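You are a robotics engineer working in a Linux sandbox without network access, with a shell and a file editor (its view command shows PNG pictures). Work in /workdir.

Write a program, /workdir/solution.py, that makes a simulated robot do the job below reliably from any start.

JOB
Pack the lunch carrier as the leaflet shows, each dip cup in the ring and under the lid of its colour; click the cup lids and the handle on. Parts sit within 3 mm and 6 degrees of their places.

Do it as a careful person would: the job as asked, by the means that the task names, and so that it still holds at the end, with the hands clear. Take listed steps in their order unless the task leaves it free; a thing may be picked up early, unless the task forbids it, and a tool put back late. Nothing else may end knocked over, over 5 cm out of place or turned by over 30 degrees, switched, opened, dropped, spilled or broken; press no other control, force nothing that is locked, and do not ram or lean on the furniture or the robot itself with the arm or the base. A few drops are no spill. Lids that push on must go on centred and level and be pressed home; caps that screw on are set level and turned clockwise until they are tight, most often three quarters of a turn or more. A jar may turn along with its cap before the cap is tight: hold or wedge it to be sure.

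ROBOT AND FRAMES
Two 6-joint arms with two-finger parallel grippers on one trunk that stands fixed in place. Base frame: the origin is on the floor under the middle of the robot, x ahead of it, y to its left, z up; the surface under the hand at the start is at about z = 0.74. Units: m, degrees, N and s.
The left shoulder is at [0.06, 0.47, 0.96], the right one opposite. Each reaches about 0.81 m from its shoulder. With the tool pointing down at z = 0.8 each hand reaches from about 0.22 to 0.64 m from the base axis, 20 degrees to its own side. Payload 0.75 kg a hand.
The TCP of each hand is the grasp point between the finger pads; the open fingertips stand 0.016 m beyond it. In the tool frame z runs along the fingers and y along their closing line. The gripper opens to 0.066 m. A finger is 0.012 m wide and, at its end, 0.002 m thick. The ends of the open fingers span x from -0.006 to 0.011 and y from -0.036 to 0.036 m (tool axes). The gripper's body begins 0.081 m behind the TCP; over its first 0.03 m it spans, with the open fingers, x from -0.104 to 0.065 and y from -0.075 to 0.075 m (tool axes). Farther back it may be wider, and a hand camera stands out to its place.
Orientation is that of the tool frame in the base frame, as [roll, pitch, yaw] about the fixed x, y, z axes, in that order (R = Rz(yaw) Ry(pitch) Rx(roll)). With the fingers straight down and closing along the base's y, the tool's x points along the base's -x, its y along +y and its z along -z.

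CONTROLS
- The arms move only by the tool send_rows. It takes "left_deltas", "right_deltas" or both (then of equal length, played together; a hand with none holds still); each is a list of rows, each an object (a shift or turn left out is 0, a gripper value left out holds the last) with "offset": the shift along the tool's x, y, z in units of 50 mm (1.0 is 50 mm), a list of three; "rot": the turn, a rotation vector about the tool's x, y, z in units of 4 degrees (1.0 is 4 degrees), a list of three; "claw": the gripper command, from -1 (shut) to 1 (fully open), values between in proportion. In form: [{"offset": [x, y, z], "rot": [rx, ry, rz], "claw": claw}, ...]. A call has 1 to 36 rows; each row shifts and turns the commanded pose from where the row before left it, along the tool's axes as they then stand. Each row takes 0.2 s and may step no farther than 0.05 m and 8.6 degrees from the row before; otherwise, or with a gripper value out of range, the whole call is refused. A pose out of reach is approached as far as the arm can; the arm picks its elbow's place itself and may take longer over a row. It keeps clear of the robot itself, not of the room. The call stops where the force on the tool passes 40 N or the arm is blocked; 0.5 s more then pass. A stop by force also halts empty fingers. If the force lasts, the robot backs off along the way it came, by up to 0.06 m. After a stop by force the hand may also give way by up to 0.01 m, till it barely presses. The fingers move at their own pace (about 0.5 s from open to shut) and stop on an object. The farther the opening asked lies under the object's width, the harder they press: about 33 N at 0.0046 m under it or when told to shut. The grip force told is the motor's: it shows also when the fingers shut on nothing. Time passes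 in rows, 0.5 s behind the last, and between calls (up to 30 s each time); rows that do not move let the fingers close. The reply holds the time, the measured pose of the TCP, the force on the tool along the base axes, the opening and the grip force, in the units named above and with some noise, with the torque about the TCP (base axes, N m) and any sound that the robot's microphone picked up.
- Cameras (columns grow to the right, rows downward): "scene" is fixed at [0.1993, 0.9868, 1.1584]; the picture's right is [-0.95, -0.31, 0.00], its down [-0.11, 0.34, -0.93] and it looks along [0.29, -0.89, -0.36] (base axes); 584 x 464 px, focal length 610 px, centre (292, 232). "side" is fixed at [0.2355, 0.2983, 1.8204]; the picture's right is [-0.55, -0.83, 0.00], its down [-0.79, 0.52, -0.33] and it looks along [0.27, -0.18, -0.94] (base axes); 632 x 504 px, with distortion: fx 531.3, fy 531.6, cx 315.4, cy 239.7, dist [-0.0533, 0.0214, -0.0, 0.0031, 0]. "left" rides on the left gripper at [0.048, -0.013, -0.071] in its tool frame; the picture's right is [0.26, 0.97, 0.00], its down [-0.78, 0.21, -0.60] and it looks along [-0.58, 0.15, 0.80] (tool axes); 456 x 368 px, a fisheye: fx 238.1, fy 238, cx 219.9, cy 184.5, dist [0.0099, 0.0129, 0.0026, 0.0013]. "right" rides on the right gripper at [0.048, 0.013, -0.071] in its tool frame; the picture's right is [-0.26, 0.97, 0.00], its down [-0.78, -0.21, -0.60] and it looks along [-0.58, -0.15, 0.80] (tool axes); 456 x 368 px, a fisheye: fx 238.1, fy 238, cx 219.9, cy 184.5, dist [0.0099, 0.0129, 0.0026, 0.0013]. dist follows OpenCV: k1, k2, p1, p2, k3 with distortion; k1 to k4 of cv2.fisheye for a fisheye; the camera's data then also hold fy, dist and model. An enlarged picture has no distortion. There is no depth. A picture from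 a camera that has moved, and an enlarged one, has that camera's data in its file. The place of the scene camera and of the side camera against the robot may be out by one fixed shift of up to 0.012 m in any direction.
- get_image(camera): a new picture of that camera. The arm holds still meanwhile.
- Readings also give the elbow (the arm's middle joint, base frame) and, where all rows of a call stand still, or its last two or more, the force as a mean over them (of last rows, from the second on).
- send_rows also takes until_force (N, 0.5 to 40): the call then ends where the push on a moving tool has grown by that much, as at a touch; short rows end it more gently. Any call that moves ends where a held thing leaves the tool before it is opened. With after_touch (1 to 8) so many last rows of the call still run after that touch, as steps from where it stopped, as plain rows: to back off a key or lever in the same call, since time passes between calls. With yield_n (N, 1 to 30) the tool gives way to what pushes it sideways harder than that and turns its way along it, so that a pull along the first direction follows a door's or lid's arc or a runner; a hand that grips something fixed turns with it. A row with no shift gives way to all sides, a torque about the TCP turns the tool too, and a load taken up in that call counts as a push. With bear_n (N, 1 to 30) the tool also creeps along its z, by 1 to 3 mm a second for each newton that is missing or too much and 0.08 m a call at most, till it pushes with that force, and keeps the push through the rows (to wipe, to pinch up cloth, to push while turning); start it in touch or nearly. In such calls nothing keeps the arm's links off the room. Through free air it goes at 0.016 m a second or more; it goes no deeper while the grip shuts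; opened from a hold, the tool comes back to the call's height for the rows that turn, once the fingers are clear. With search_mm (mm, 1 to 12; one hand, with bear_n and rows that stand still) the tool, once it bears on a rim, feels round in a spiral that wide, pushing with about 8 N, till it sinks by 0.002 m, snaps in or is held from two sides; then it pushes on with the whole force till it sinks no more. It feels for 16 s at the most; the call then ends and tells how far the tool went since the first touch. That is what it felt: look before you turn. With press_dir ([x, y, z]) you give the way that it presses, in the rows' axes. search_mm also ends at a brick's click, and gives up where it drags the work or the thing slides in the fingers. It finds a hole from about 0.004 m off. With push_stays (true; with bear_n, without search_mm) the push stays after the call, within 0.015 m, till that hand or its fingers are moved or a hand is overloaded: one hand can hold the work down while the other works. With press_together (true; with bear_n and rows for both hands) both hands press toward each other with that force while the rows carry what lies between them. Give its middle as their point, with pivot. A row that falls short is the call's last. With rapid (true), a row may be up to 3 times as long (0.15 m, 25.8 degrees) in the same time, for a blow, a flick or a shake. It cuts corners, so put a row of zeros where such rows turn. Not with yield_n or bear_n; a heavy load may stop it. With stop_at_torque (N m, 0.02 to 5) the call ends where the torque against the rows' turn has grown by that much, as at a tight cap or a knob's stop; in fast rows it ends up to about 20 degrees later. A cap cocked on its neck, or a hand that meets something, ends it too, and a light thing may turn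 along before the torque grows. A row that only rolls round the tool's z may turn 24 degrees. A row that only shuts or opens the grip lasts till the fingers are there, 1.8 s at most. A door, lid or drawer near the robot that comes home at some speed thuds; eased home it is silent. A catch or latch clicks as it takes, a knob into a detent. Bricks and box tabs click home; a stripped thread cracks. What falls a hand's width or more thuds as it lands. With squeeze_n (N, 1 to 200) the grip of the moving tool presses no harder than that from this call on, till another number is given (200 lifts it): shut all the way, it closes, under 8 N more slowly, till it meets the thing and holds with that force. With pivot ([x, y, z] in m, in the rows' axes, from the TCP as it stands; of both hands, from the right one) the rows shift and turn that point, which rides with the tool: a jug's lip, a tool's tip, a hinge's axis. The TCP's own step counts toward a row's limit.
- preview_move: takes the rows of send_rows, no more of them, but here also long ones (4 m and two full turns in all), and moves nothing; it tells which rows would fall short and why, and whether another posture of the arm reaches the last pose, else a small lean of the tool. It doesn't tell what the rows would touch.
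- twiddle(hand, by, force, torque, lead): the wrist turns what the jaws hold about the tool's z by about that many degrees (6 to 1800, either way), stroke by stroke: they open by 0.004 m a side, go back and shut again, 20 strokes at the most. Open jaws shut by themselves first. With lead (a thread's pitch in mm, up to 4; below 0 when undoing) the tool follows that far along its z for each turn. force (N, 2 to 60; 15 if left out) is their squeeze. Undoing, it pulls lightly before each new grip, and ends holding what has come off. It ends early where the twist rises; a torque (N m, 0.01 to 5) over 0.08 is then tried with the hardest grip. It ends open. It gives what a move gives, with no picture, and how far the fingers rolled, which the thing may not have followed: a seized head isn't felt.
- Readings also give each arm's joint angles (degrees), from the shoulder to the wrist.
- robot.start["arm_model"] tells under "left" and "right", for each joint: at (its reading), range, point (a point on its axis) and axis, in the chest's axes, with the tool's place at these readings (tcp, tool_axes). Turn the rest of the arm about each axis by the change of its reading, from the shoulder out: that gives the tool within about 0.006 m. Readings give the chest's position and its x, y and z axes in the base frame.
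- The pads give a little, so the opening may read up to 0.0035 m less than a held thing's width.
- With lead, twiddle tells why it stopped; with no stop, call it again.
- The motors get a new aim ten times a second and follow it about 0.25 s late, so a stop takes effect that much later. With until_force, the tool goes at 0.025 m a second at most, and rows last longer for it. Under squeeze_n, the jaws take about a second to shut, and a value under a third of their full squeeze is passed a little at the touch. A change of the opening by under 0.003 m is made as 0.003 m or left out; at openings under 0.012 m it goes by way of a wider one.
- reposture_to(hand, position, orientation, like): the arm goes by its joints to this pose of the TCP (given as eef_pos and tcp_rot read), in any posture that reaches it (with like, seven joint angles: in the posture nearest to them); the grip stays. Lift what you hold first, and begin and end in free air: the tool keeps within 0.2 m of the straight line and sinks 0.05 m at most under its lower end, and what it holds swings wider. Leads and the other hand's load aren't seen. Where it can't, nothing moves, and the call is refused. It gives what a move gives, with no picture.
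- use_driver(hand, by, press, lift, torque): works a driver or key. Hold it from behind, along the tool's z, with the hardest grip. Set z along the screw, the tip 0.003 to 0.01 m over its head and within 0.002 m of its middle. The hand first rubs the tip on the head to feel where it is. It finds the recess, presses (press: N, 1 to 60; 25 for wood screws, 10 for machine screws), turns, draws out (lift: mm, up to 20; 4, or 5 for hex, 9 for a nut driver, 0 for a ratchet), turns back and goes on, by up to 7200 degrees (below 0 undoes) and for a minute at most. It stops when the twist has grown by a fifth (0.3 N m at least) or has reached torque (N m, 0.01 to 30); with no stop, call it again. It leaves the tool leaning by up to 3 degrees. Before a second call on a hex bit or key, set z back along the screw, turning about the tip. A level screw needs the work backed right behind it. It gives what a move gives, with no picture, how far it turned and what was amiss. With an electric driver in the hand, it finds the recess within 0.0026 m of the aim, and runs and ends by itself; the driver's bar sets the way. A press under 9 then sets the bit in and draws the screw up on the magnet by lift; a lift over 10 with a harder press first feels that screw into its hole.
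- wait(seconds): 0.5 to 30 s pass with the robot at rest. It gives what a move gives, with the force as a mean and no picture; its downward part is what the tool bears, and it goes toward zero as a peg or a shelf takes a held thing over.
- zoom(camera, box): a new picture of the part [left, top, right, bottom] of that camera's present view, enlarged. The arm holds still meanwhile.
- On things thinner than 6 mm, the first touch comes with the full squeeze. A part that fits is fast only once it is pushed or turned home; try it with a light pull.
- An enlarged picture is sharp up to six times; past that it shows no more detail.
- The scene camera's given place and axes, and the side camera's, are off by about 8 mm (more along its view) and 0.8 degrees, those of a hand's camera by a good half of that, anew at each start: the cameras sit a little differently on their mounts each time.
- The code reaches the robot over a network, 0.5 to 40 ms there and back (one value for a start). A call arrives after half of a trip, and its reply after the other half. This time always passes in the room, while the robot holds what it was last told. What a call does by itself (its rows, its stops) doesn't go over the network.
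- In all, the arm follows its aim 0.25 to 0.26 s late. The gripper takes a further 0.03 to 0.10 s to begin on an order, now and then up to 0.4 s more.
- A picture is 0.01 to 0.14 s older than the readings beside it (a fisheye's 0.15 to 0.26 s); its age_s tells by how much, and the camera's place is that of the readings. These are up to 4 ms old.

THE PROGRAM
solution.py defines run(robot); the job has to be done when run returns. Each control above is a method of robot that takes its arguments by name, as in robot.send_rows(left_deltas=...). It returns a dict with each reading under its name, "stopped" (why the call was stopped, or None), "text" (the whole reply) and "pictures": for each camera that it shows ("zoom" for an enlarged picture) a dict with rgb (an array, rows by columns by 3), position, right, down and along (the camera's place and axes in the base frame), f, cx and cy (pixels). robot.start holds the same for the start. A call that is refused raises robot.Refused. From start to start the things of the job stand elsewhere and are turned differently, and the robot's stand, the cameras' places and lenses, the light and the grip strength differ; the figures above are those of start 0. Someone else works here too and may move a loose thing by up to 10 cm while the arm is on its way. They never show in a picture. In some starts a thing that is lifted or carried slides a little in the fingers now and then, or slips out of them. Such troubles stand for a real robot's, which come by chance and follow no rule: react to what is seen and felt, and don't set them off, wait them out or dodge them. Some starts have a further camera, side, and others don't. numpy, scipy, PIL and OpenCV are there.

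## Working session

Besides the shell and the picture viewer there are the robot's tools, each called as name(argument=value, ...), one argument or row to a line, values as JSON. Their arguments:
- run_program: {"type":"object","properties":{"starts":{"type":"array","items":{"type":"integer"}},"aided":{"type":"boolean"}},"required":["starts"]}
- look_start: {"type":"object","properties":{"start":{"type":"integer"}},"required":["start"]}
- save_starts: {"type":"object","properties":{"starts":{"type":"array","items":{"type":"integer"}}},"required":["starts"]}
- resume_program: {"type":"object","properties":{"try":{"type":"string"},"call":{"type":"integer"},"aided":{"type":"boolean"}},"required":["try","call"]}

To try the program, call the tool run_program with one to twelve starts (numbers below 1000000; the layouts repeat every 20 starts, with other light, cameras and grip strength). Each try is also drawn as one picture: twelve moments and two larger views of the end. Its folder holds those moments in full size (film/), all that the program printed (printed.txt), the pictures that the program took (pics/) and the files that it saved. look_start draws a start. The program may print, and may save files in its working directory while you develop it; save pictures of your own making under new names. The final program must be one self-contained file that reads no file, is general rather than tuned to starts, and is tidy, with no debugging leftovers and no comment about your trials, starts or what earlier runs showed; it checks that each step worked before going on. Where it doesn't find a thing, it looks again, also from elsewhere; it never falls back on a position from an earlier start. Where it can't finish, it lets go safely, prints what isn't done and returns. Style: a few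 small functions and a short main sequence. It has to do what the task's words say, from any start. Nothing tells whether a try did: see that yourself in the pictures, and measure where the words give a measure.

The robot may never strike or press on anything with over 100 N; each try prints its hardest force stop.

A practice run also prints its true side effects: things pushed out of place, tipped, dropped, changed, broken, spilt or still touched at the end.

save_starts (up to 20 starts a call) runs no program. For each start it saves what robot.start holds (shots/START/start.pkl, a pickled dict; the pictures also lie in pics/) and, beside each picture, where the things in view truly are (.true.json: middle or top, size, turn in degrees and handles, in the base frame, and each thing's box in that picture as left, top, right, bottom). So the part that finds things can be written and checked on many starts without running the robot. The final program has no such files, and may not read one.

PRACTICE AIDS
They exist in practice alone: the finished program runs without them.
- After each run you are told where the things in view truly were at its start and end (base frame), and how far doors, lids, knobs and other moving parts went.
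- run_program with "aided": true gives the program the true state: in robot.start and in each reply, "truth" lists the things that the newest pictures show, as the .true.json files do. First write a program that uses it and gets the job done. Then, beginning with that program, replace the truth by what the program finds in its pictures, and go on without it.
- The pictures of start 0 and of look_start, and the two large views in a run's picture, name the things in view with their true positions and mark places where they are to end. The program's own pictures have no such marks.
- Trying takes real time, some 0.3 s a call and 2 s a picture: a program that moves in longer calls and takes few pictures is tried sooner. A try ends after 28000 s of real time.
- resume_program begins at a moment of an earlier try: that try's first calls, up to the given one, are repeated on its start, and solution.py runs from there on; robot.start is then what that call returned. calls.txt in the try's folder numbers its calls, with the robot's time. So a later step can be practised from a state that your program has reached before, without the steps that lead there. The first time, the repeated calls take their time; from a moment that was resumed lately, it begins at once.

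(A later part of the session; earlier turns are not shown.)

```bash
cd /workdir/dev; cat a_geom.py b_shapes.py c_view.py
```

```text
"""Pack the lunch carrier.

Every part is found by fitting its outline to the edges in the hand cameras' pictures. It is then
picked up, brought into line over its place while a camera watches both, lowered, and checked.
"""
from dataclasses import dataclass
from functools import partial
from itertools import product

import cv2
import numpy as np
from numpy.linalg import inv, norm
from scipy.spatial import cKDTree
from scipy.spatial.transform import Rotation

TABLE, TRAY = 0.74, 0.744                   # heights of the table top and of a tray's floor
POST, POST_TOP = 0.076, 0.168               # a post's distance from the frame's middle; its height
BASE, TIN_HEIGHT, RIM = 0.006, 0.05, 0.0626
TIN_FLOOR, RING = 0.0057, 0.0059
TIP = np.array([0.0034, 0, 0.016])          # between the fingertips, in the tool frame
OPEN = 0.066
UP = np.array([0, 0, 1.0])
DOWN = np.diag([-1.0, 1, -1, 1])            # tool pointing down, closing along y


class Failed(Exception):
    """A step did not work."""


# ---------------------------------------------------------------- geometry

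def shift(x=0.0, y=0.0, z=0.0):
    T = np.eye(4)
    T[:3, 3] = x, y, z
    return T


def turn(x=0.0, y=0.0, z=0.0):
    """The pose turned by a rotation vector in degrees."""
    T = np.eye(4)
    T[:3, :3] = cv2.Rodrigues(np.radians([x, y, z]))[0]
    return T


def angles(T):
    """The rotation vector of a pose, in degrees."""
    return Rotation.from_matrix(T[:3, :3]).as_rotvec(degrees=True)


def turn_about(point, vector):
    return shift(*point) @ turn(*vector) @ shift(*-np.asarray(point))


def apply(T, points):
    return np.asarray(points) @ T[:3, :3].T + T[:3, 3]


def unit(v):
    return v / (norm(v, axis=-1, keepdims=True) + 1e-12)


def heading(v):
    return np.degrees(np.arctan2(v[1], v[0]))


def wrap(angle, period=360):
    return (angle + period / 2) % period - period / 2


def lean(T):
    """The rotation vector, in degrees, that would stand a pose upright."""
    return np.degrees(np.cross(T[:3, 2], UP))


# ---------------------------------------------------------------- outlines
# An outline takes the eye's place in the part's frame and gives the edges seen from there, as
# pieces (points, directions along the edge, directions out of the part, kind of contrast).

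def circle(radius, z, count, x=0.0):
    a = (np.arange(count) + 0.5) * 2 * np.pi / count
    out = np.c_[np.cos(a), np.sin(a), 0 * a]
    return out * radius + [x, 0, z], np.cross(UP, out), out


def segment(a, b, count, out):
    a, b = np.array(a, float), np.array(b, float)
    points = a + np.outer((np.arange(count) + 1) / (count + 1), b - a)
    return points, np.tile(unit(b - a), (count, 1)), np.tile(out, (count, 1))


def tube(points, along, radius, eye, kind):
    out = unit(np.cross(along, points - eye))
    return [(points + s * radius * out, along, s * out, kind) for s in (-1, 1)]


def cylinder(a, b, radius, eye, kind, count, ends=(0, 1), inner=False):
    """A cylinder's silhouette; with inner, also the edge between its side and its visible end."""
    a, b = np.array(a, float), np.array(b, float)
    axis = unit(b - a)
    side = eye - a - (eye - a) @ axis * axis
    front, across, limb = unit(side), np.cross(axis, unit(side)), radius / max(radius, norm(side))
    pieces = []
    for s in (-1, 1) if limb < 0.8 else ():
        out = front * limb + s * across * np.sqrt(1 - limb ** 2)
        steps = max(2, int(count * norm(b - a) / (2 * np.pi * max(radius, 0.008))))
        pieces.append((*segment(a + radius * out, b + radius * out, steps, out), kind))
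    ring = circle(1, 0, count)[0]
    out, facing = ring[:, :2] @ [front, across], ring[:, 0] > limb
    for middle, up in [((a, -axis), (b, axis))[i] for i in ends]:
        capped = (eye - middle) @ up > 0
        for seen, contrast in (facing != capped, kind), (facing & capped & inner, 'any'):
            pieces.append((middle + radius * out[seen], np.cross(axis, out[seen]), out[seen] + up, contrast))
    return pieces


def only(pieces, test):
    masks = [test(piece[0]) for piece in pieces]
    return [(p[m], along[m], out[m], kind) for (p, along, out, kind), m in zip(pieces, masks)]


def clear_of(eye, radius, low, high, solid=True):
    """A test for points not hidden from the eye by an upright cylinder, or by its wall alone."""
    def test(points):
        ray = points[:, None] + unit(eye - points)[:, None] * np.linspace(0.001, 0.16, 80)[:, None]
        r = np.hypot(ray[..., 0], ray[..., 1])
        return ~((r < radius) & (solid | (r > radius - 0.005)) & (ray[..., 2] > low) & (ray[..., 2] < high)).any(1)
    return test


def placed(outline, T, eye):
    """An outline as seen in another frame, in which its part has the pose T."""
    R = T[:3, :3].T
    return [(apply(T, p), along @ R, out @ R, kind) for p, along, out, kind in outline(apply(inv(T), eye))]


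def finger_edges(gap, side, back=0.03):
    """A finger's outer and inner edge, each from its tip to so far back."""
    tips = np.array([[0.0083, 0.0019, 0.016], [-0.0015, 0, 0.016]])
    slopes = np.array([[0.204, 0.436, -1], [-0.347, 0.097, -1]])
    return (np.stack([tips, tips + back * slopes], 1) + [0, gap / 2, 0]) * [1, side, 1]


def fingers_outline(eye):
    pieces = []
    for s in -1, 1:
        outer, inner = finger_edges(OPEN, s)
        pieces += [(*segment(*outer, 20, (1, 0.3 * s, 0)), 'dark'), (*segment(*inner, 20, (-1, -s, 0)), 'dark'),
                   (*segment(outer[0] - [0, 0.0019 * s, 0], inner[0], 8, (0, -s, 1)), 'dark')]
    return pieces


def tray_outline(eye):
    corners = [(-0.17, -0.155), (0.17, -0.155), (0.17, 0.155), (-0.17, 0.155)]
    return [(*segment((*a, 0.013), (*b, 0.013), 24, (*np.add(a, b), 0)), 'pale')
            for a, b in zip(corners, corners[1:] + corners[:1])]


def posts_outline(eye):
    pieces = []
    for x in -POST, POST:
        pieces += cylinder((x, 0, BASE), (x, 0, POST_TOP - 0.002), 0.003, eye, 'any', 14, ends=())
        pieces.append((*circle(0.0015, POST_TOP, 8, x), 'any'))
    return pieces


def disc_outline(eye):
    return [(*circle(0.0655, BASE, 90), 'pale')]


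def frame_outline(eye):
    pieces = only(disc_outline(eye), lambda p: abs(p[:, 1]) > 0.012)
    for s in -1, 1:
        corners = np.array([(0.066, -0.01, BASE), (0.085, -0.01, BASE), (0.085, 0.01, BASE), (0.066, 0.01, BASE)])
        corners[:, 0] *= s
        pieces += [(*segment(a, b, 6, np.cross(b - a, UP)), 'any') for a, b in zip(corners, corners[1:])]
    return pieces + posts_outline(eye)


def rim_outline(eye):
    return tube(*circle(RIM, 0.0486, 100)[:2], 0.0015, eye, 'dark')


def tin_outline(colour, eye):
    ears = []
    for x in -POST, POST:
        ears += cylinder((x, 0, 0.0334), (x, 0, 0.0424), 0.00925, eye, 'any', 24, inner=True)
        ears.append((*circle(0.006, 0.0424, 16, x), 'any'))
    wall = cylinder((0, 0, 0.0045), (0, 0, 0.046), 0.0636, eye, colour, 60, ends=(0,))
    return rim_outline(eye) + only(ears, clear_of(eye, 0.064, 0, TIN_HEIGHT)) + wall


def ring_outline(colour, eye):
    points, along, out = circle(0.01855, RING, 48)
    hole = points - np.outer(out @ eye < 0, RING * UP)
    return cylinder((0, 0, 0), (0, 0, RING), 0.02055, eye, colour, 48) + [(hole, along, -out, colour)]


def cup_outline(colour, eye):
    return cylinder((0, 0, 0.0008), (0, 0, 0.026), 0.01685, eye, colour, 60)


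def cap_outline(colour, eye):
    top = cylinder((0, 0, 0), (0, 0, 0.0105), 0.0188, eye, colour, 60, ends=(1,), inner=True)[-2:]
    return top + cylinder((0, 0, 0.0003), (0, 0, 0.009), 0.0197, eye, colour, 60, ends=(0,))


def lid_outline(eye):
    return [(*circle(0.0635, 0.0065, 100), 'blue')] + cylinder((0, 0, 0.0215), (0, 0, 0.0298), 0.012, eye, 'dark', 30)


def handle_outline(eye):
    pieces = cylinder((-0.034, 0, 0.053), (0.034, 0, 0.053), 0.0089, eye, 'wood', 36)
    bend = np.linspace(0, np.pi / 2, 7)
    wire = np.r_[np.linspace((0.038, 0, 0.053), (0.057, 0, 0.053), 6),
                 np.c_[0.0605 + 0.0155 * np.sin(bend), 0 * bend, 0.0375 + 0.0155 * np.cos(bend)],
                 np.linspace((POST, 0, 0.034), (POST, 0, 0.026), 3)]
    for s in -1, 1:
        points = wire * [s, 1, 1]
        pieces += tube(points, unit(np.gradient(points, axis=0)), 0.0025, eye, 'any')
        pieces += cylinder((s * POST, 0, 0), (s * POST, 0, 0.0213), 0.0088, eye, 'any', 24, inner=True)
    return pieces


# ---------------------------------------------------------------- pictures

# Hue, its tolerance, and the chroma of a clear patch, in the plane of log(R / G) and log(G / B).
PAINTS = {'red': (3, 15, 0.45), 'wood': (24, 20, 0.45), 'yellow': (76, 17, 0.68), 'green': (140, 40, 0.12),
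          'blue': (240, 30, 0.3), 'pale': (235, 180, 0)}


class View:
    """A picture with its camera's pose, to which outlines are fitted."""

    def __init__(self, picture, pose):
        self.picture, self.pose = picture, pose
        colour = np.log(cv2.GaussianBlur(np.float32(picture['rgb']), (0, 0), 0.8) + 30)
        chroma = colour[..., 0] - colour[..., 1] + 1j * (colour[..., 1] - colour[..., 2])
        self.free = np.ones(chroma.shape, np.uint8)
        self.layers, self.paint = {'any': colour, 'dark': -1.7 * colour.max(2)}, {}
        for kind, (hue, tolerance, _) in PAINTS.items():
            turned = chroma * np.exp(-1j * np.radians(hue))
            self.layers[kind] = np.float32(2.5 * turned.real)
            self.paint[kind] = np.float32(abs(turned) * (abs(np.angle(turned, deg=True)) <= tolerance))

    def project(self, points):
        p, local = self.picture, (np.asarray(points) - self.pose[:3, 3]) @ self.pose[:3, :3]
        scale = 1 / np.maximum(local[..., 2], 1e-3)
        if p.get('model') == 'fisheye':
            r = np.hypot(local[..., 0], local[..., 1]) + 1e-12
            angle = np.arctan2(r, local[..., 2])
            scale = angle * np.polyval([*p['dist'][::-1], 1], angle ** 2) / r
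        return local[..., :2] * scale[..., None] * [p['f'], p.get('fy', p['f'])] + [p['cx'] - 0.5, p['cy'] - 0.5]

    def hide(self, points):
        """Leave out the part of the picture that these points span."""
        hull = cv2.convexHull(np.int32(np.clip(self.project(points), -9000, 9000)))
        cv2.fillConvexPoly(self.free, hull, 0)
        cv2.polylines(self.free, [hull], True, 0, 7)

    @staticmethod
    def sample(image, pixels):
        """An image at an array (rows, columns, 2) of pixels, always with an axis for channels."""
        pixels = np.float32(np.clip(pixels, -9000, 9000))
        mode = cv2.BORDER_CONSTANT if image.dtype == np.uint8 else cv2.BORDER_REPLICATE
        return cv2.remap(image, pixels, None, cv2.INTER_LINEAR, borderMode=mode).reshape(*pixels.shape[:2], -1)

    def sees(self, points):
        return self.sample(self.free, self.project(points)[None])[0, :, 0] > 0

    def trace(self, outline, T):
        """For each kind of contrast: the outline's points, their pixels and their outward normals."""
        pieces = placed(outline, T, self.pose[:3, 3])
        for kind in dict.fromkeys(piece[3] for piece in pieces if len(piece[0])):
            points, along, out = (np.concatenate([p[i] for p in pieces if p[3] == kind]) for i in range(3))
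            pixels = self.project(points)
            normals = unit(self.project(points + 1e-4 * along) - pixels)[:, ::-1] * [1, -1]
            normals *= np.sign(((self.project(points + 1e-4 * unit(out)) - pixels) * normals).sum(1))[:, None]
            yield kind, points, pixels, normals

    def patches(self, colour, z):
        """The middles of the patches of a paint, taken to lie at this height over the table."""
        grid = np.stack(np.meshgrid(np.arange(0.2, 0.8, 0.002), np.arange(-0.6, 0.8, 0.002), z), -1)[:, :, 0]
        mask = self.sample(self.free * (self.paint[colour] > PAINTS[colour][2]), self.project(grid))
        _, _, stats, middles = cv2.connectedComponentsWithStats(mask)
        return [grid[round(row), round(column)] for (column, row), area in zip(middles[1:], stats[1:, 4]) if area > 25]

    def painted(self, points, colour):
        """The share of these points at which the picture has the hue of a paint."""
        return np.mean(self.sample(self.paint[colour] * self.free, self.project(points)[None]) > 0.08)

    def across(self, point):
        """Two directions across the view at a point, and the size of a pixel there."""
        ways = np.linalg.svd([point - self.pose[:3, 3]])[2][1:]
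        return ways, 1e-3 / norm(self.project(point + 1e-3 * ways) - self.project(point), axis=1).mean()

    def search(self, outline, poses, span, fineness=14, level=False):
        """Of these poses, each moved by up to span across the view or level, the one best on edges."""
        across, pixel = self.across(poses[0][:3, 3])
        blur = max(1.2, span / pixel / fineness)
        steps = np.linspace(-span, span, 2 * int(span / (1.3 * blur * pixel) + 0.5) + 1)
        moves = np.stack(np.meshgrid(steps, steps), -1).reshape(-1, 2) @ (np.eye(2, 3) if level else across)
        slopes, best = {}, (-1, poses[0])
        for T in poses:
            score, count = 0, 0
            for kind, points, _, normals in self.trace(outline, T):
                if kind not in slopes:
                    soft = cv2.GaussianBlur(self.layers[kind], (0, 0), blur)
                    slopes[kind] = [cv2.Sobel(soft, cv2.CV_32F, *d, scale=blur / 8) for d in ((1, 0), (0, 1))]
                at = self.project(points + moves[:, None])
                gx, gy = (self.sample(g, at) for g in slopes[kind])
                slope = gx * normals[:, :1] + gy * normals[:, 1:]
                slope = (slope ** 2).sum(2) if kind == 'any' else np.minimum(slope[..., 0], 0) ** 2
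                skew = ((gx * normals[:, 1:] - gy * normals[:, :1]) ** 2).sum(2)
                free = self.sample(self.free, at)[..., 0] > 0
                score = score + np.where(free, slope / (slope + 0.04 ** 2 + 6 * skew), 0.2).sum(1)
                count += len(points)
            if score.max() / count > best[0]:
                best = score.max() / count, shift(*moves[score.argmax()]) @ T
        return best[1], blur, best[0]

    def edges(self, kind, pixels, normals, reach):
        """Along each normal: where edges lie, how clear they are, and whether the point is in view."""
        steps = np.arange(-reach, reach + 1.0)
        line = pixels[:, None] + normals[:, None] * steps[:, None]
        a, b, c = (self.sample(self.layers[kind], line + k * normals[:, None, ::-1] * [1, -1]) for k in (-1.5, 0, 1.5))
        slope = np.gradient(a + b + c, axis=1) / 3
        slope = norm(slope, axis=2) if kind == 'any' else -slope[..., 0]
        before, here, after = slope[:, :-2], slope[:, 1:-1], slope[:, 2:]
        free = self.sample(self.free, line)[..., 0] > 0
        skew = 0.8 * norm(c - a, axis=2)[:, 1:-1]
        weight = (here > np.maximum(before, 0)) * (here >= after) * here ** 2 / (here ** 2 + 0.05 ** 2 + skew ** 2)
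        offset = steps[1:-1] + np.clip(0.5 * (before - after) / np.minimum(before - 2 * here + after, -1e-9), -0.5, 0.5)
        return offset, weight * free[:, 1:-1], free[:, reach]

    def fit(self, outline, T, blur, slack):
        """Draw the outline on to the nearest edges, ever more finely.

        slack: how far the pose may be out (m along the axes, degrees about them).
        Gives the pose, the share of the outline in view that lies on edges, and the covariance.
        """
        first, prior = T, 1 / np.r_[slack[:3], np.radians(slack[3:])] ** 2
        finest = max(0.7, 0.00025 / self.across(T[:3, 3])[1])
        for width in [*np.geomspace(max(2 * blur, finest), finest, 9), finest]:
            traced = list(self.trace(outline, T))
            points, pixels, normals = (np.concatenate([t[i] for t in traced]) for i in (1, 2, 3))
            found = [self.edges(kind, px, n, int(3 * width + 3)) for kind, _, px, n in traced]
            offset, weight, seen = map(np.concatenate, zip(*found))
            G = np.stack([((self.project(points + 1e-5 * e) - pixels) * normals).sum(1) / 1e-5 for e in np.eye(3)], 1)
            J, step = np.c_[G, np.cross(points - T[:3, 3], G)], np.zeros(6)
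            gone = np.r_[T[:3, 3] - first[:3, 3], np.radians(angles(T @ inv(first)))]
            for _ in range(4):
                pull = weight * np.exp(-0.5 * ((offset - (J @ step)[:, None]) / width) ** 2)
                match = pull.sum(1) / (pull.sum(1) + 0.15)
                target = (pull * offset).sum(1) / (pull.sum(1) + 1e-12)
                weighted = J.T * match / (2 * width) ** 2
                covariance = inv(weighted @ J + np.diag(prior))
                step = covariance @ (weighted @ target - prior * gone)
            T = shift(*step[:3]) @ turn_about(T[:3, 3], np.degrees(step[3:])) @ T
        return T, (match * seen).sum() / max(seen.sum(), 0.4 * len(seen)), covariance

    def locate(self, outline, poses, span, tilt=4.0):
        T, blur, _ = self.search(outline, poses, span)
        return self.fit(outline, T, blur + 0.5, (0.015, 0.015, 0.015, tilt, tilt, 5))

    def refine(self, outline, T, slack):
        """Correct a pose that is nearly known, from as much of the outline as is in view."""
        return self.fit(outline, T, slack / self.across(T[:3, 3])[1] / 2, (slack, slack, slack, 0.5, 0.5, 1))
```

```bash
cd /workdir/dev; cat d_arm.py e_world.py
```

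```text
# ---------------------------------------------------------------- arms

UPPER, FORE, HAND = 0.3058, 0.3, 0.2
CRUISE = 1.02
WRIST_TO_TOOL = turn(y=-90) @ DOWN


def camera_pose(picture):
    T = shift(*picture['position'])
    T[:3, :3] = Rotation.from_matrix(np.transpose([picture[k] for k in ('right', 'down', 'along')])).as_matrix()
    return T


class Arm:
    """One arm. It learns how its tool truly leans and how far each joint trails its command."""

    def __init__(self, robot, side):
        self.robot, self.side = robot, side
        self.shoulder = np.array(robot.start['arm_model'][side]['point'][1]) + robot.start['chest position']
        self.take(robot.start)
        self.command = self.read.copy()
        self.wide = View(robot.start['pictures'][side], np.eye(4))
        self.camera = self.told_camera = inv(self.read) @ camera_pose(self.wide.picture)
        self.offsets, self.doubt = np.zeros(7), np.diag([2, 2, 2, 1.5, 2, 0.5, 0.5]) ** 2
        self.trail = np.array([[-0.2, -0.6, -0.75, -0.3, -0.25, -0.4], [0.3, 1.45, 0.25, 0.3, 0.55, 0.5]])
        self.finger_fit = 0.7
        self.load = self.held = None        # the name of the part in the fingers; its pose in the tool frame

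    def take(self, reply):
        self.read = shift(*reply[self.side + '_eef_pos'])
        self.read[:3, :3] = Rotation.from_euler('xyz', reply[self.side + '_tcp_rot'], degrees=True).as_matrix()
        self.gap, self.force = reply[self.side + '_finger_gap'], np.array(reply[self.side + '_wrist_force'])
        self.reply = reply

    def wrist(self, T):
        return T[:3, 3] - HAND * T[:3, 2] - self.shoulder

    def joints(self, T):
        """The joint angles for a pose, in degrees: waist, shoulder, elbow and the wrist's three."""
        w = self.wrist(T)
        d = np.clip(norm(w), 0.05, UPPER + FORE - 1e-6)
        lift = np.degrees(np.arcsin(w[2] / norm(w)) + np.arccos((UPPER ** 2 + d ** 2 - FORE ** 2) / (2 * UPPER * d)))
        bend = np.degrees(np.arccos((d ** 2 - UPPER ** 2 - FORE ** 2) / (2 * UPPER * FORE)))
        M = inv(turn(z=heading(w)) @ turn(y=bend - lift)) @ T @ inv(WRIST_TO_TOOL)
        pitch = np.degrees(np.arccos(np.clip(M[0, 0], -1, 1)))
        return np.array([heading(w), lift, bend, heading((-M[2, 0], M[1, 0])), pitch, heading((M[0, 2], M[0, 1]))])

    def forward(self, q):
        return (shift(*self.shoulder) @ turn(z=q[0]) @ turn(y=-q[1]) @ shift(UPPER) @ turn(y=q[2]) @ shift(FORE)
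                @ turn(x=q[3]) @ turn(y=q[4]) @ shift(HAND) @ turn(x=q[5]) @ WRIST_TO_TOOL)

    def reaches(self, T, stretch=0.594):
        T = self.as_read(T)
        q = self.joints(T)
        return 0.2 < norm(self.wrist(T)) < stretch and abs(q[3]) < 150 and 15 < q[4] < 120 and abs(q[5]) < 165

    def drawn_in(self, T, stretch):
        """The pose, moved towards the shoulder as far as needed to keep it within this stretch."""
        w = self.wrist(T)
        excess = max(0, norm(w[:2]) - np.sqrt(stretch ** 2 - w[2] ** 2))
        return shift(*-excess * unit(w[:2])) @ T

    def error_axes(self, T):
        """The axes about which the offsets of the joints and of the camera's mount turn the tool."""
        q = self.joints(T)
        forearm = turn(z=q[0]) @ turn(y=q[2] - q[1])
        return np.c_[UP, forearm[:3, 1], forearm[:3, 0], (forearm @ turn(x=q[3]))[:3, 1], T[:3, 2], T[:3, :2]]

    def as_read(self, T):
        return turn_about(T[:3, 3], -self.error_axes(T) @ self.offsets) @ T

    @property
    def pose(self):
        """Where the tool is thought to be."""
        return turn_about(self.read[:3, 3], self.error_axes(self.read) @ self.offsets) @ self.read

    def learn(self, T, covariance, square=False):
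        """Improve the offsets from a thing seen at T that stands upright, or also square to the robot.

        Gives the pose of the thing, corrected.
        """
        axes, n = self.error_axes(self.read), 3 if square else 2
        misses = (lean(T) - heading(T[:, 0]) * UP)[:n]
        noise = np.degrees(1) ** 2 * covariance[3:3 + n, 3:3 + n] + 0.3 ** 2 * np.eye(n)
        self.doubt = self.doubt + 0.15 ** 2 * np.eye(7)
        gain = self.doubt @ axes[:n].T @ inv(axes[:n] @ self.doubt @ axes[:n].T + noise)
        self.offsets = self.offsets + gain @ misses
        self.doubt = self.doubt - gain @ axes[:n] @ self.doubt
        return turn_about(self.read[:3, 3], axes @ gain @ misses) @ T

    def send(self, poses, **options):
        """Command a series of poses."""
        for first in range(0, len(poses), 36):
            rows = []
            for T in poses[first:first + 36]:
                step, self.command = inv(self.command) @ T, T
                rows.append({'offset': (step[:3, 3] / 0.05).tolist(), 'rot': (angles(step) / 4).tolist()})
            self.take(self.robot.send_rows(**{self.side + '_deltas': rows}, **options))
            if self.reply['stopped']:
                self.command = self.read.copy()
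                raise Failed(f"the {self.side} arm stopped: {self.reply['stopped']}")

    def path(self, goal, spin, stride):
        """The joint angles along the straight way to a pose, turning about the vertical by spin."""
        start = self.read
        way, rest = goal[:3, 3] - start[:3, 3], angles(inv(turn(z=spin) @ start) @ goal)
        share = np.linspace(0, 1, int(1.3 * max(norm(way) / stride, (abs(spin) + norm(rest)) / 7)) + 2)
        poses = [shift(*s * way) @ turn_about(start[:3, 3], s * spin * UP) @ start @ turn(*s * rest)
                 for s in share - 0.3 * np.sin(2 * np.pi * share) / (2 * np.pi)]
        return np.array([self.joints(self.drawn_in(T, 0.6)) for T in poses])

    def move(self, T, stride=0.04):
        """Go straight to a pose, each joint commanded as far beyond it as it will trail."""
        goal = self.as_read(T)
        spin = wrap(2 * heading(Rotation.from_matrix((goal @ inv(self.read))[:3, :3]).as_quat()[:1:-1]))
        path = min((self.path(goal, s, stride) for s in (spin, spin - np.copysign(360, spin))),
                   key=lambda q: abs(np.diff(q, axis=0)).max(0).sum() * 9 + len(q))
        poses, side = [], np.full(6, 0.5)
        for q, change in zip(path[1:], np.diff(path, axis=0)):
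            side = np.where(abs(change) > 0.04, change > 0, side)
            poses.append(self.forward(q + self.trail[0] + side * (self.trail[1] - self.trail[0])))
        self.send(self.subdivide(poses) + [poses[-1]])
        missed = np.clip(wrap(path[-1] - self.joints(self.read)), -0.5, 0.5)
        self.trail += missed * np.where([side == 0, side == 1], 0.7, 0.35)

    def travel(self, T):
        """Go up, across at a height that clears everything, and down to a pose."""
        for end in self.pose, T:
            if end[2, 3] < CRUISE - 0.02:
                self.move(self.drawn_in(shift(z=CRUISE - end[2, 3]) @ end, 0.585))
        self.move(T)

    def park(self):
        T = shift(0.3, np.copysign(0.38, self.shoulder[1]), 1.05) @ DOWN
        if norm(self.read[:3, 3] - T[:3, 3]) > 0.02:
            self.travel(T)

    def subdivide(self, poses):
        """The poses, with more between them where a step would be too long for one row."""
        last, fine = self.command, []
        for T in poses:
            step = inv(last) @ T
            count = int(max(norm(step[:3, 3]) / 0.048, norm(angles(step)) / 8.4)) + 1
            fine += [last @ shift(*step[:3, 3] * k / count) @ turn(*angles(step) * k / count) for k in range(1, count)]
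            fine.append(T)
            last = T
        return fine

    def settle(self, T, within=0.001, tries=5):
        for _ in range(tries):
            miss = inv(T) @ self.pose
            if norm(miss[:3, 3]) < within and norm(angles(miss)) < 0.6:
                break
            self.move(T)

    def grip(self, gap, **options):
        claw = float(np.clip(2 * gap / OPEN - 1, -1, 1))
        self.take(self.robot.send_rows(**{self.side + '_deltas': [{'claw': claw}]}, **options))

    def look(self, points=None, margin=0.0):
        """A picture by the hand's camera: the whole one, or enlarged about these points."""
        if points is None:
            picture = self.robot.get_image(camera=self.side)['pictures'][self.side]
        else:
            local = apply(inv(self.pose @ self.camera), points)
            pixels, size = self.wide.project(local), self.wide.free.shape[::-1]
            border = margin * self.wide.picture['f'] / norm(local, axis=1).mean()
            low = np.clip(pixels.min(0) - border, 0, np.subtract(size, 60))
            high = np.clip(pixels.max(0) + border, low + 60, size)
            picture = self.robot.zoom(camera=self.side, box=[int(k) for k in (*low, *high)])['pictures']['zoom']
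        self.read = camera_pose(picture) @ inv(self.told_camera)
        view = View(picture, self.pose @ self.camera)
        self.hide_fingers(view)
        return view

    def hide_fingers(self, view):
        for s in -1, 1:
            edges = np.concatenate([finger_edges(self.gap, s, back) for back in (0.02, 0.04, 0.07)]).reshape(-1, 3)
            view.hide(apply(self.pose, np.r_[edges, [[-0.03, s * (self.gap / 2 + 0.035), -0.05]]]))

    def find_fingers(self):
        """Correct the camera's place on the hand by where it sees the open fingers."""
        view = self.look(apply(self.pose, [[0.02, -0.06, -0.014], [-0.03, 0.06, -0.014], [0.025, 0, 0.016]]))
        view.pose, view.free[:] = self.told_camera, 1
        towards = unit(TIP - self.told_camera[:3, 3])
        guesses = [shift(*d * towards) for d in np.arange(-0.016, 0.017, 0.002)]
        T, blur, _ = view.search(fingers_outline, guesses, 0.012)
        T, quality, _ = view.fit(fingers_outline, T, blur, (0.01, 0.01, 0.01, 0.3, 0.3, 0.3))
        if quality > self.finger_fit:
            self.finger_fit, self.camera = quality, inv(T) @ self.told_camera


# ---------------------------------------------------------------- the parts

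def pinch(point, yaw=0, tilt=0):
    """The tool with its fingertips at a point, leaning towards its camera's side by tilt."""
    return shift(*point) @ turn(z=yaw) @ turn(y=-tilt) @ DOWN @ shift(*-TIP)


@dataclass
class Part:
    outline: callable
    radius: float = 0.0
    colour: str = None
    paint: tuple = (0, 0)           # radius and height of a circle on which the colour shows
    key: callable = None            # a round piece of the outline, for a quick search
    grasps: list = None             # poses of the tool in the part's frame
    width: float = 0.0              # between the fingers
    squeeze: float = 200
    symmetry: int = 15              # a turn by so many degrees leaves it the same
    distance: float = 0.15          # of the camera, for a close look


COLOURS = 'red', 'yellow', 'green'
LYING = shift(z=0.0095) @ turn(x=90) @ shift(z=-0.053)          # the handle on its side
TILTS = 0, 12, 24, 36
POST_GRASPS = [pinch((POST, 0, 0.128), side + a, tilt) for side in (90, -90) for a in (0, -30, 30) for tilt in TILTS]
RIM_GRASPS = [turn(z=a) @ pinch((0, 0.063, 0.033), side, tilt)
              for a in (0, -20, 20, -40, 40) for side in (0, 180) for tilt in TILTS]
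BAR_GRASPS = [turn_about(0.053 * UP, (roll, 0, 0)) @ pinch((0, 0, 0.046), side)
              for roll in (0, -15, 15, -30, 30, -45, 45, -90, 90) for side in (0, 180)]
PARTS = {
    'left tray': Part(tray_outline),
    'right tray': Part(tray_outline),
    'frame': Part(frame_outline, 0.07, None, (0, 0.06), disc_outline, POST_GRASPS, 0.006, 200, 180, 0.27),
    'lid': Part(lid_outline, 0.064, 'blue', (0.045, 0.01), None, [pinch(0.02 * UP, 0, tilt) for tilt in (*TILTS, 45)],
                0.024, distance=0.2),
    'handle': Part(handle_outline, 0.085, 'wood', (0.003, 0.053), None, BAR_GRASPS, 0.018, 200, 180, 0.22),
}
for c in 'blue', 'red', 'yellow':
    PARTS[c + ' tin'] = Part(partial(tin_outline, c), 0.07, c, (0.0636, 0.025), rim_outline, RIM_GRASPS, 0.003, 200, 180, 0.23)
for c in COLOURS:
    PARTS[c + ' cup'] = Part(partial(cup_outline, c), 0.017, c, (0.0168, 0.018), None,
                             [pinch(0.014 * UP, 0, tilt) for tilt in TILTS[1:]], 0.0337, 10)
    PARTS[c + ' cap'] = Part(partial(cap_outline, c), 0.02, c, (0.01, 0.0105), None,
                             [pinch(0.002 * UP, 0, tilt) for tilt in TILTS[1:]], 0.039, 20)
LOOSE = list(PARTS)
PARTS.update({c + ' ring': Part(partial(ring_outline, c), 0.021, c, (0.0196, RING)) for c in COLOURS})


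def outline_points(outline, T, eye=UP * 9):
    return np.concatenate([piece[0] for piece in placed(outline, T, eye)])


def turned(name, T):
    """The poses that a part at T may equally be said to have."""
    return [T @ turn(z=a) for a in range(0, 360, PARTS[name].symmetry)]


def stood(T):
    """The pose made upright, about a point a little above its foot."""
    return turn_about(apply(T, 0.025 * UP), lean(T)) @ T


# ---------------------------------------------------------------- finding the parts

LOOKOUTS = {'left': [(0.34, 0.26), (0.46, 0.3), (0.56, 0.36), (0.36, 0.08), (0.34, 0.52), (0.48, 0.56), (0.48, 0.16)],
            'right': [(0.34, -0.1), (0.46, -0.15), (0.55, -0.25), (0.32, -0.3), (0.44, -0.36), (0.28, 0.02)]}


def guesses(view, name):
    """The poses at which a part may lie in a wide picture, the likeliest first."""
    part, found = PARTS[name], []
    floor = TRAY if part.colour else TABLE
    if part.colour and not part.key:
        rests, yaws = ([np.eye(4), LYING, turn(z=180) @ LYING], range(0, 180, 6)) if name == 'handle' else ([np.eye(4)], [0])
        for rest in rests:
            for x, y, _ in view.patches(part.colour, floor + apply(rest, part.paint[1] * UP)[2]):
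                poses = [shift(x, y, floor) @ turn(z=a) @ rest for a in yaws]
                found.append(view.search(part.outline, poses, 0.008 if name == 'handle' else 0.016, level=True))
    else:
        spots = np.array([(x, y, floor) for x in np.arange(0.28, 0.7, 0.1) for y in np.arange(-0.4, 0.7, 0.1)])
        for spot in spots[view.sees(spots)]:
            T, _, score = view.search(part.key or part.outline, [shift(*spot)], 0.06, 25 if part.key else 10, True)
            if score > 0.3:
                poses = [T @ turn(z=a) for a in (range(0, 180, 5) if part.key else range(-8, 9, 2))]
                found.append(view.search(part.outline, poses, 0.003 if part.key else 0.02, 4, True))
    distinct = []
    for T, _, score in sorted(found, key=lambda f: -f[2]):
        if score > 0.3 and all(norm(T[:2, 3] - other[:2, 3]) > 0.02 for other in distinct):
            distinct.append(T)
    return distinct


def has_colour(view, name, T):
    part = PARTS[name]
    if not part.colour:
        return True
    points = apply(T, circle(*part.paint, 60)[0])
    return view.painted(points[np.argsort(norm(points - view.pose[:3, 3], axis=1))[:12]], part.colour) > 0.55


def examine(arm, name, T, span, identify=False):
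    """Look closely at a resting part expected within span of T. Gives its pose, or None."""
    part = PARTS[name]
    view = arm.look(outline_points(part.outline, T), span + 0.004)
    seen, quality, covariance = view.locate(part.outline, [T], span)
    shown = view.sees(outline_points(part.outline, seen, view.pose[:3, 3])).mean()
    if quality < (0.5 if name == 'handle' else 0.62) or shown < 0.6 or abs(seen[2, 3] - T[2, 3]) > 0.015:
        return None
    if identify and not has_colour(view, name, seen):
        return None
    if part.key or 'tray' in name:
        seen = arm.learn(seen, covariance, 'tray' in name)
    return seen if name == 'handle' else stood(seen)


class Bench:
    """The two arms, and where the parts were last seen."""

    def __init__(self, robot):
        self.left, self.right = self.arms = Arm(robot, 'left'), Arm(robot, 'right')
        self.places, self.stack = {}, []

    def other(self, arm):
        return self.right if arm is self.left else self.left

    def taken(self, T):
        """Whether a known part already stands at this place."""
        return any(norm(T[:2, 3] - place[:2, 3]) < 0.8 * PARTS[name].radius
                   for name, place in self.places.items() if name != 'handle')

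    def scan(self, arm, names):
        """Look for these parts from where the arm is."""
        if arm.finger_fit < 0.8:
            arm.find_fingers()
        wide = arm.look()
        for name in names:
            wide.pose = arm.pose @ arm.camera
            if 'tray' in name:
                tried = [T for T in guesses(wide, name) if (T[1, 3] > 0.1) == name.startswith('left')]
            else:
                tried = [T for T in guesses(wide, name) if not self.taken(T)]
            for T in tried[:3]:
                seen = examine(arm, name, T, 0.006, identify=True)
                if seen is not None:
                    self.places[name] = seen
                    break

    def find(self, arm, names):
        """Look for these parts from one place after another, till all are found."""
        self.other(arm).park()
        for x, y in LOOKOUTS[arm.side]:
            missing = [name for name in names if name not in self.places]
            if missing or arm.finger_fit < 0.8:
                arm.travel(shift(x, y, 1.05) @ DOWN)
                self.scan(arm, missing)

    def survey(self):
        left = ['left tray', 'frame', 'blue tin', 'red tin', 'red cap'] + [c + ' cup' for c in COLOURS]
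        self.find(self.left, left)
        self.find(self.right, [name for name in LOOSE if name not in left])

    def locate(self, name):
        for arm in self.arms if name not in self.places else ():
            self.find(arm, [name])
        if name not in self.places:
            raise Failed(f'the {name} was not found')
        return self.places[name]
```

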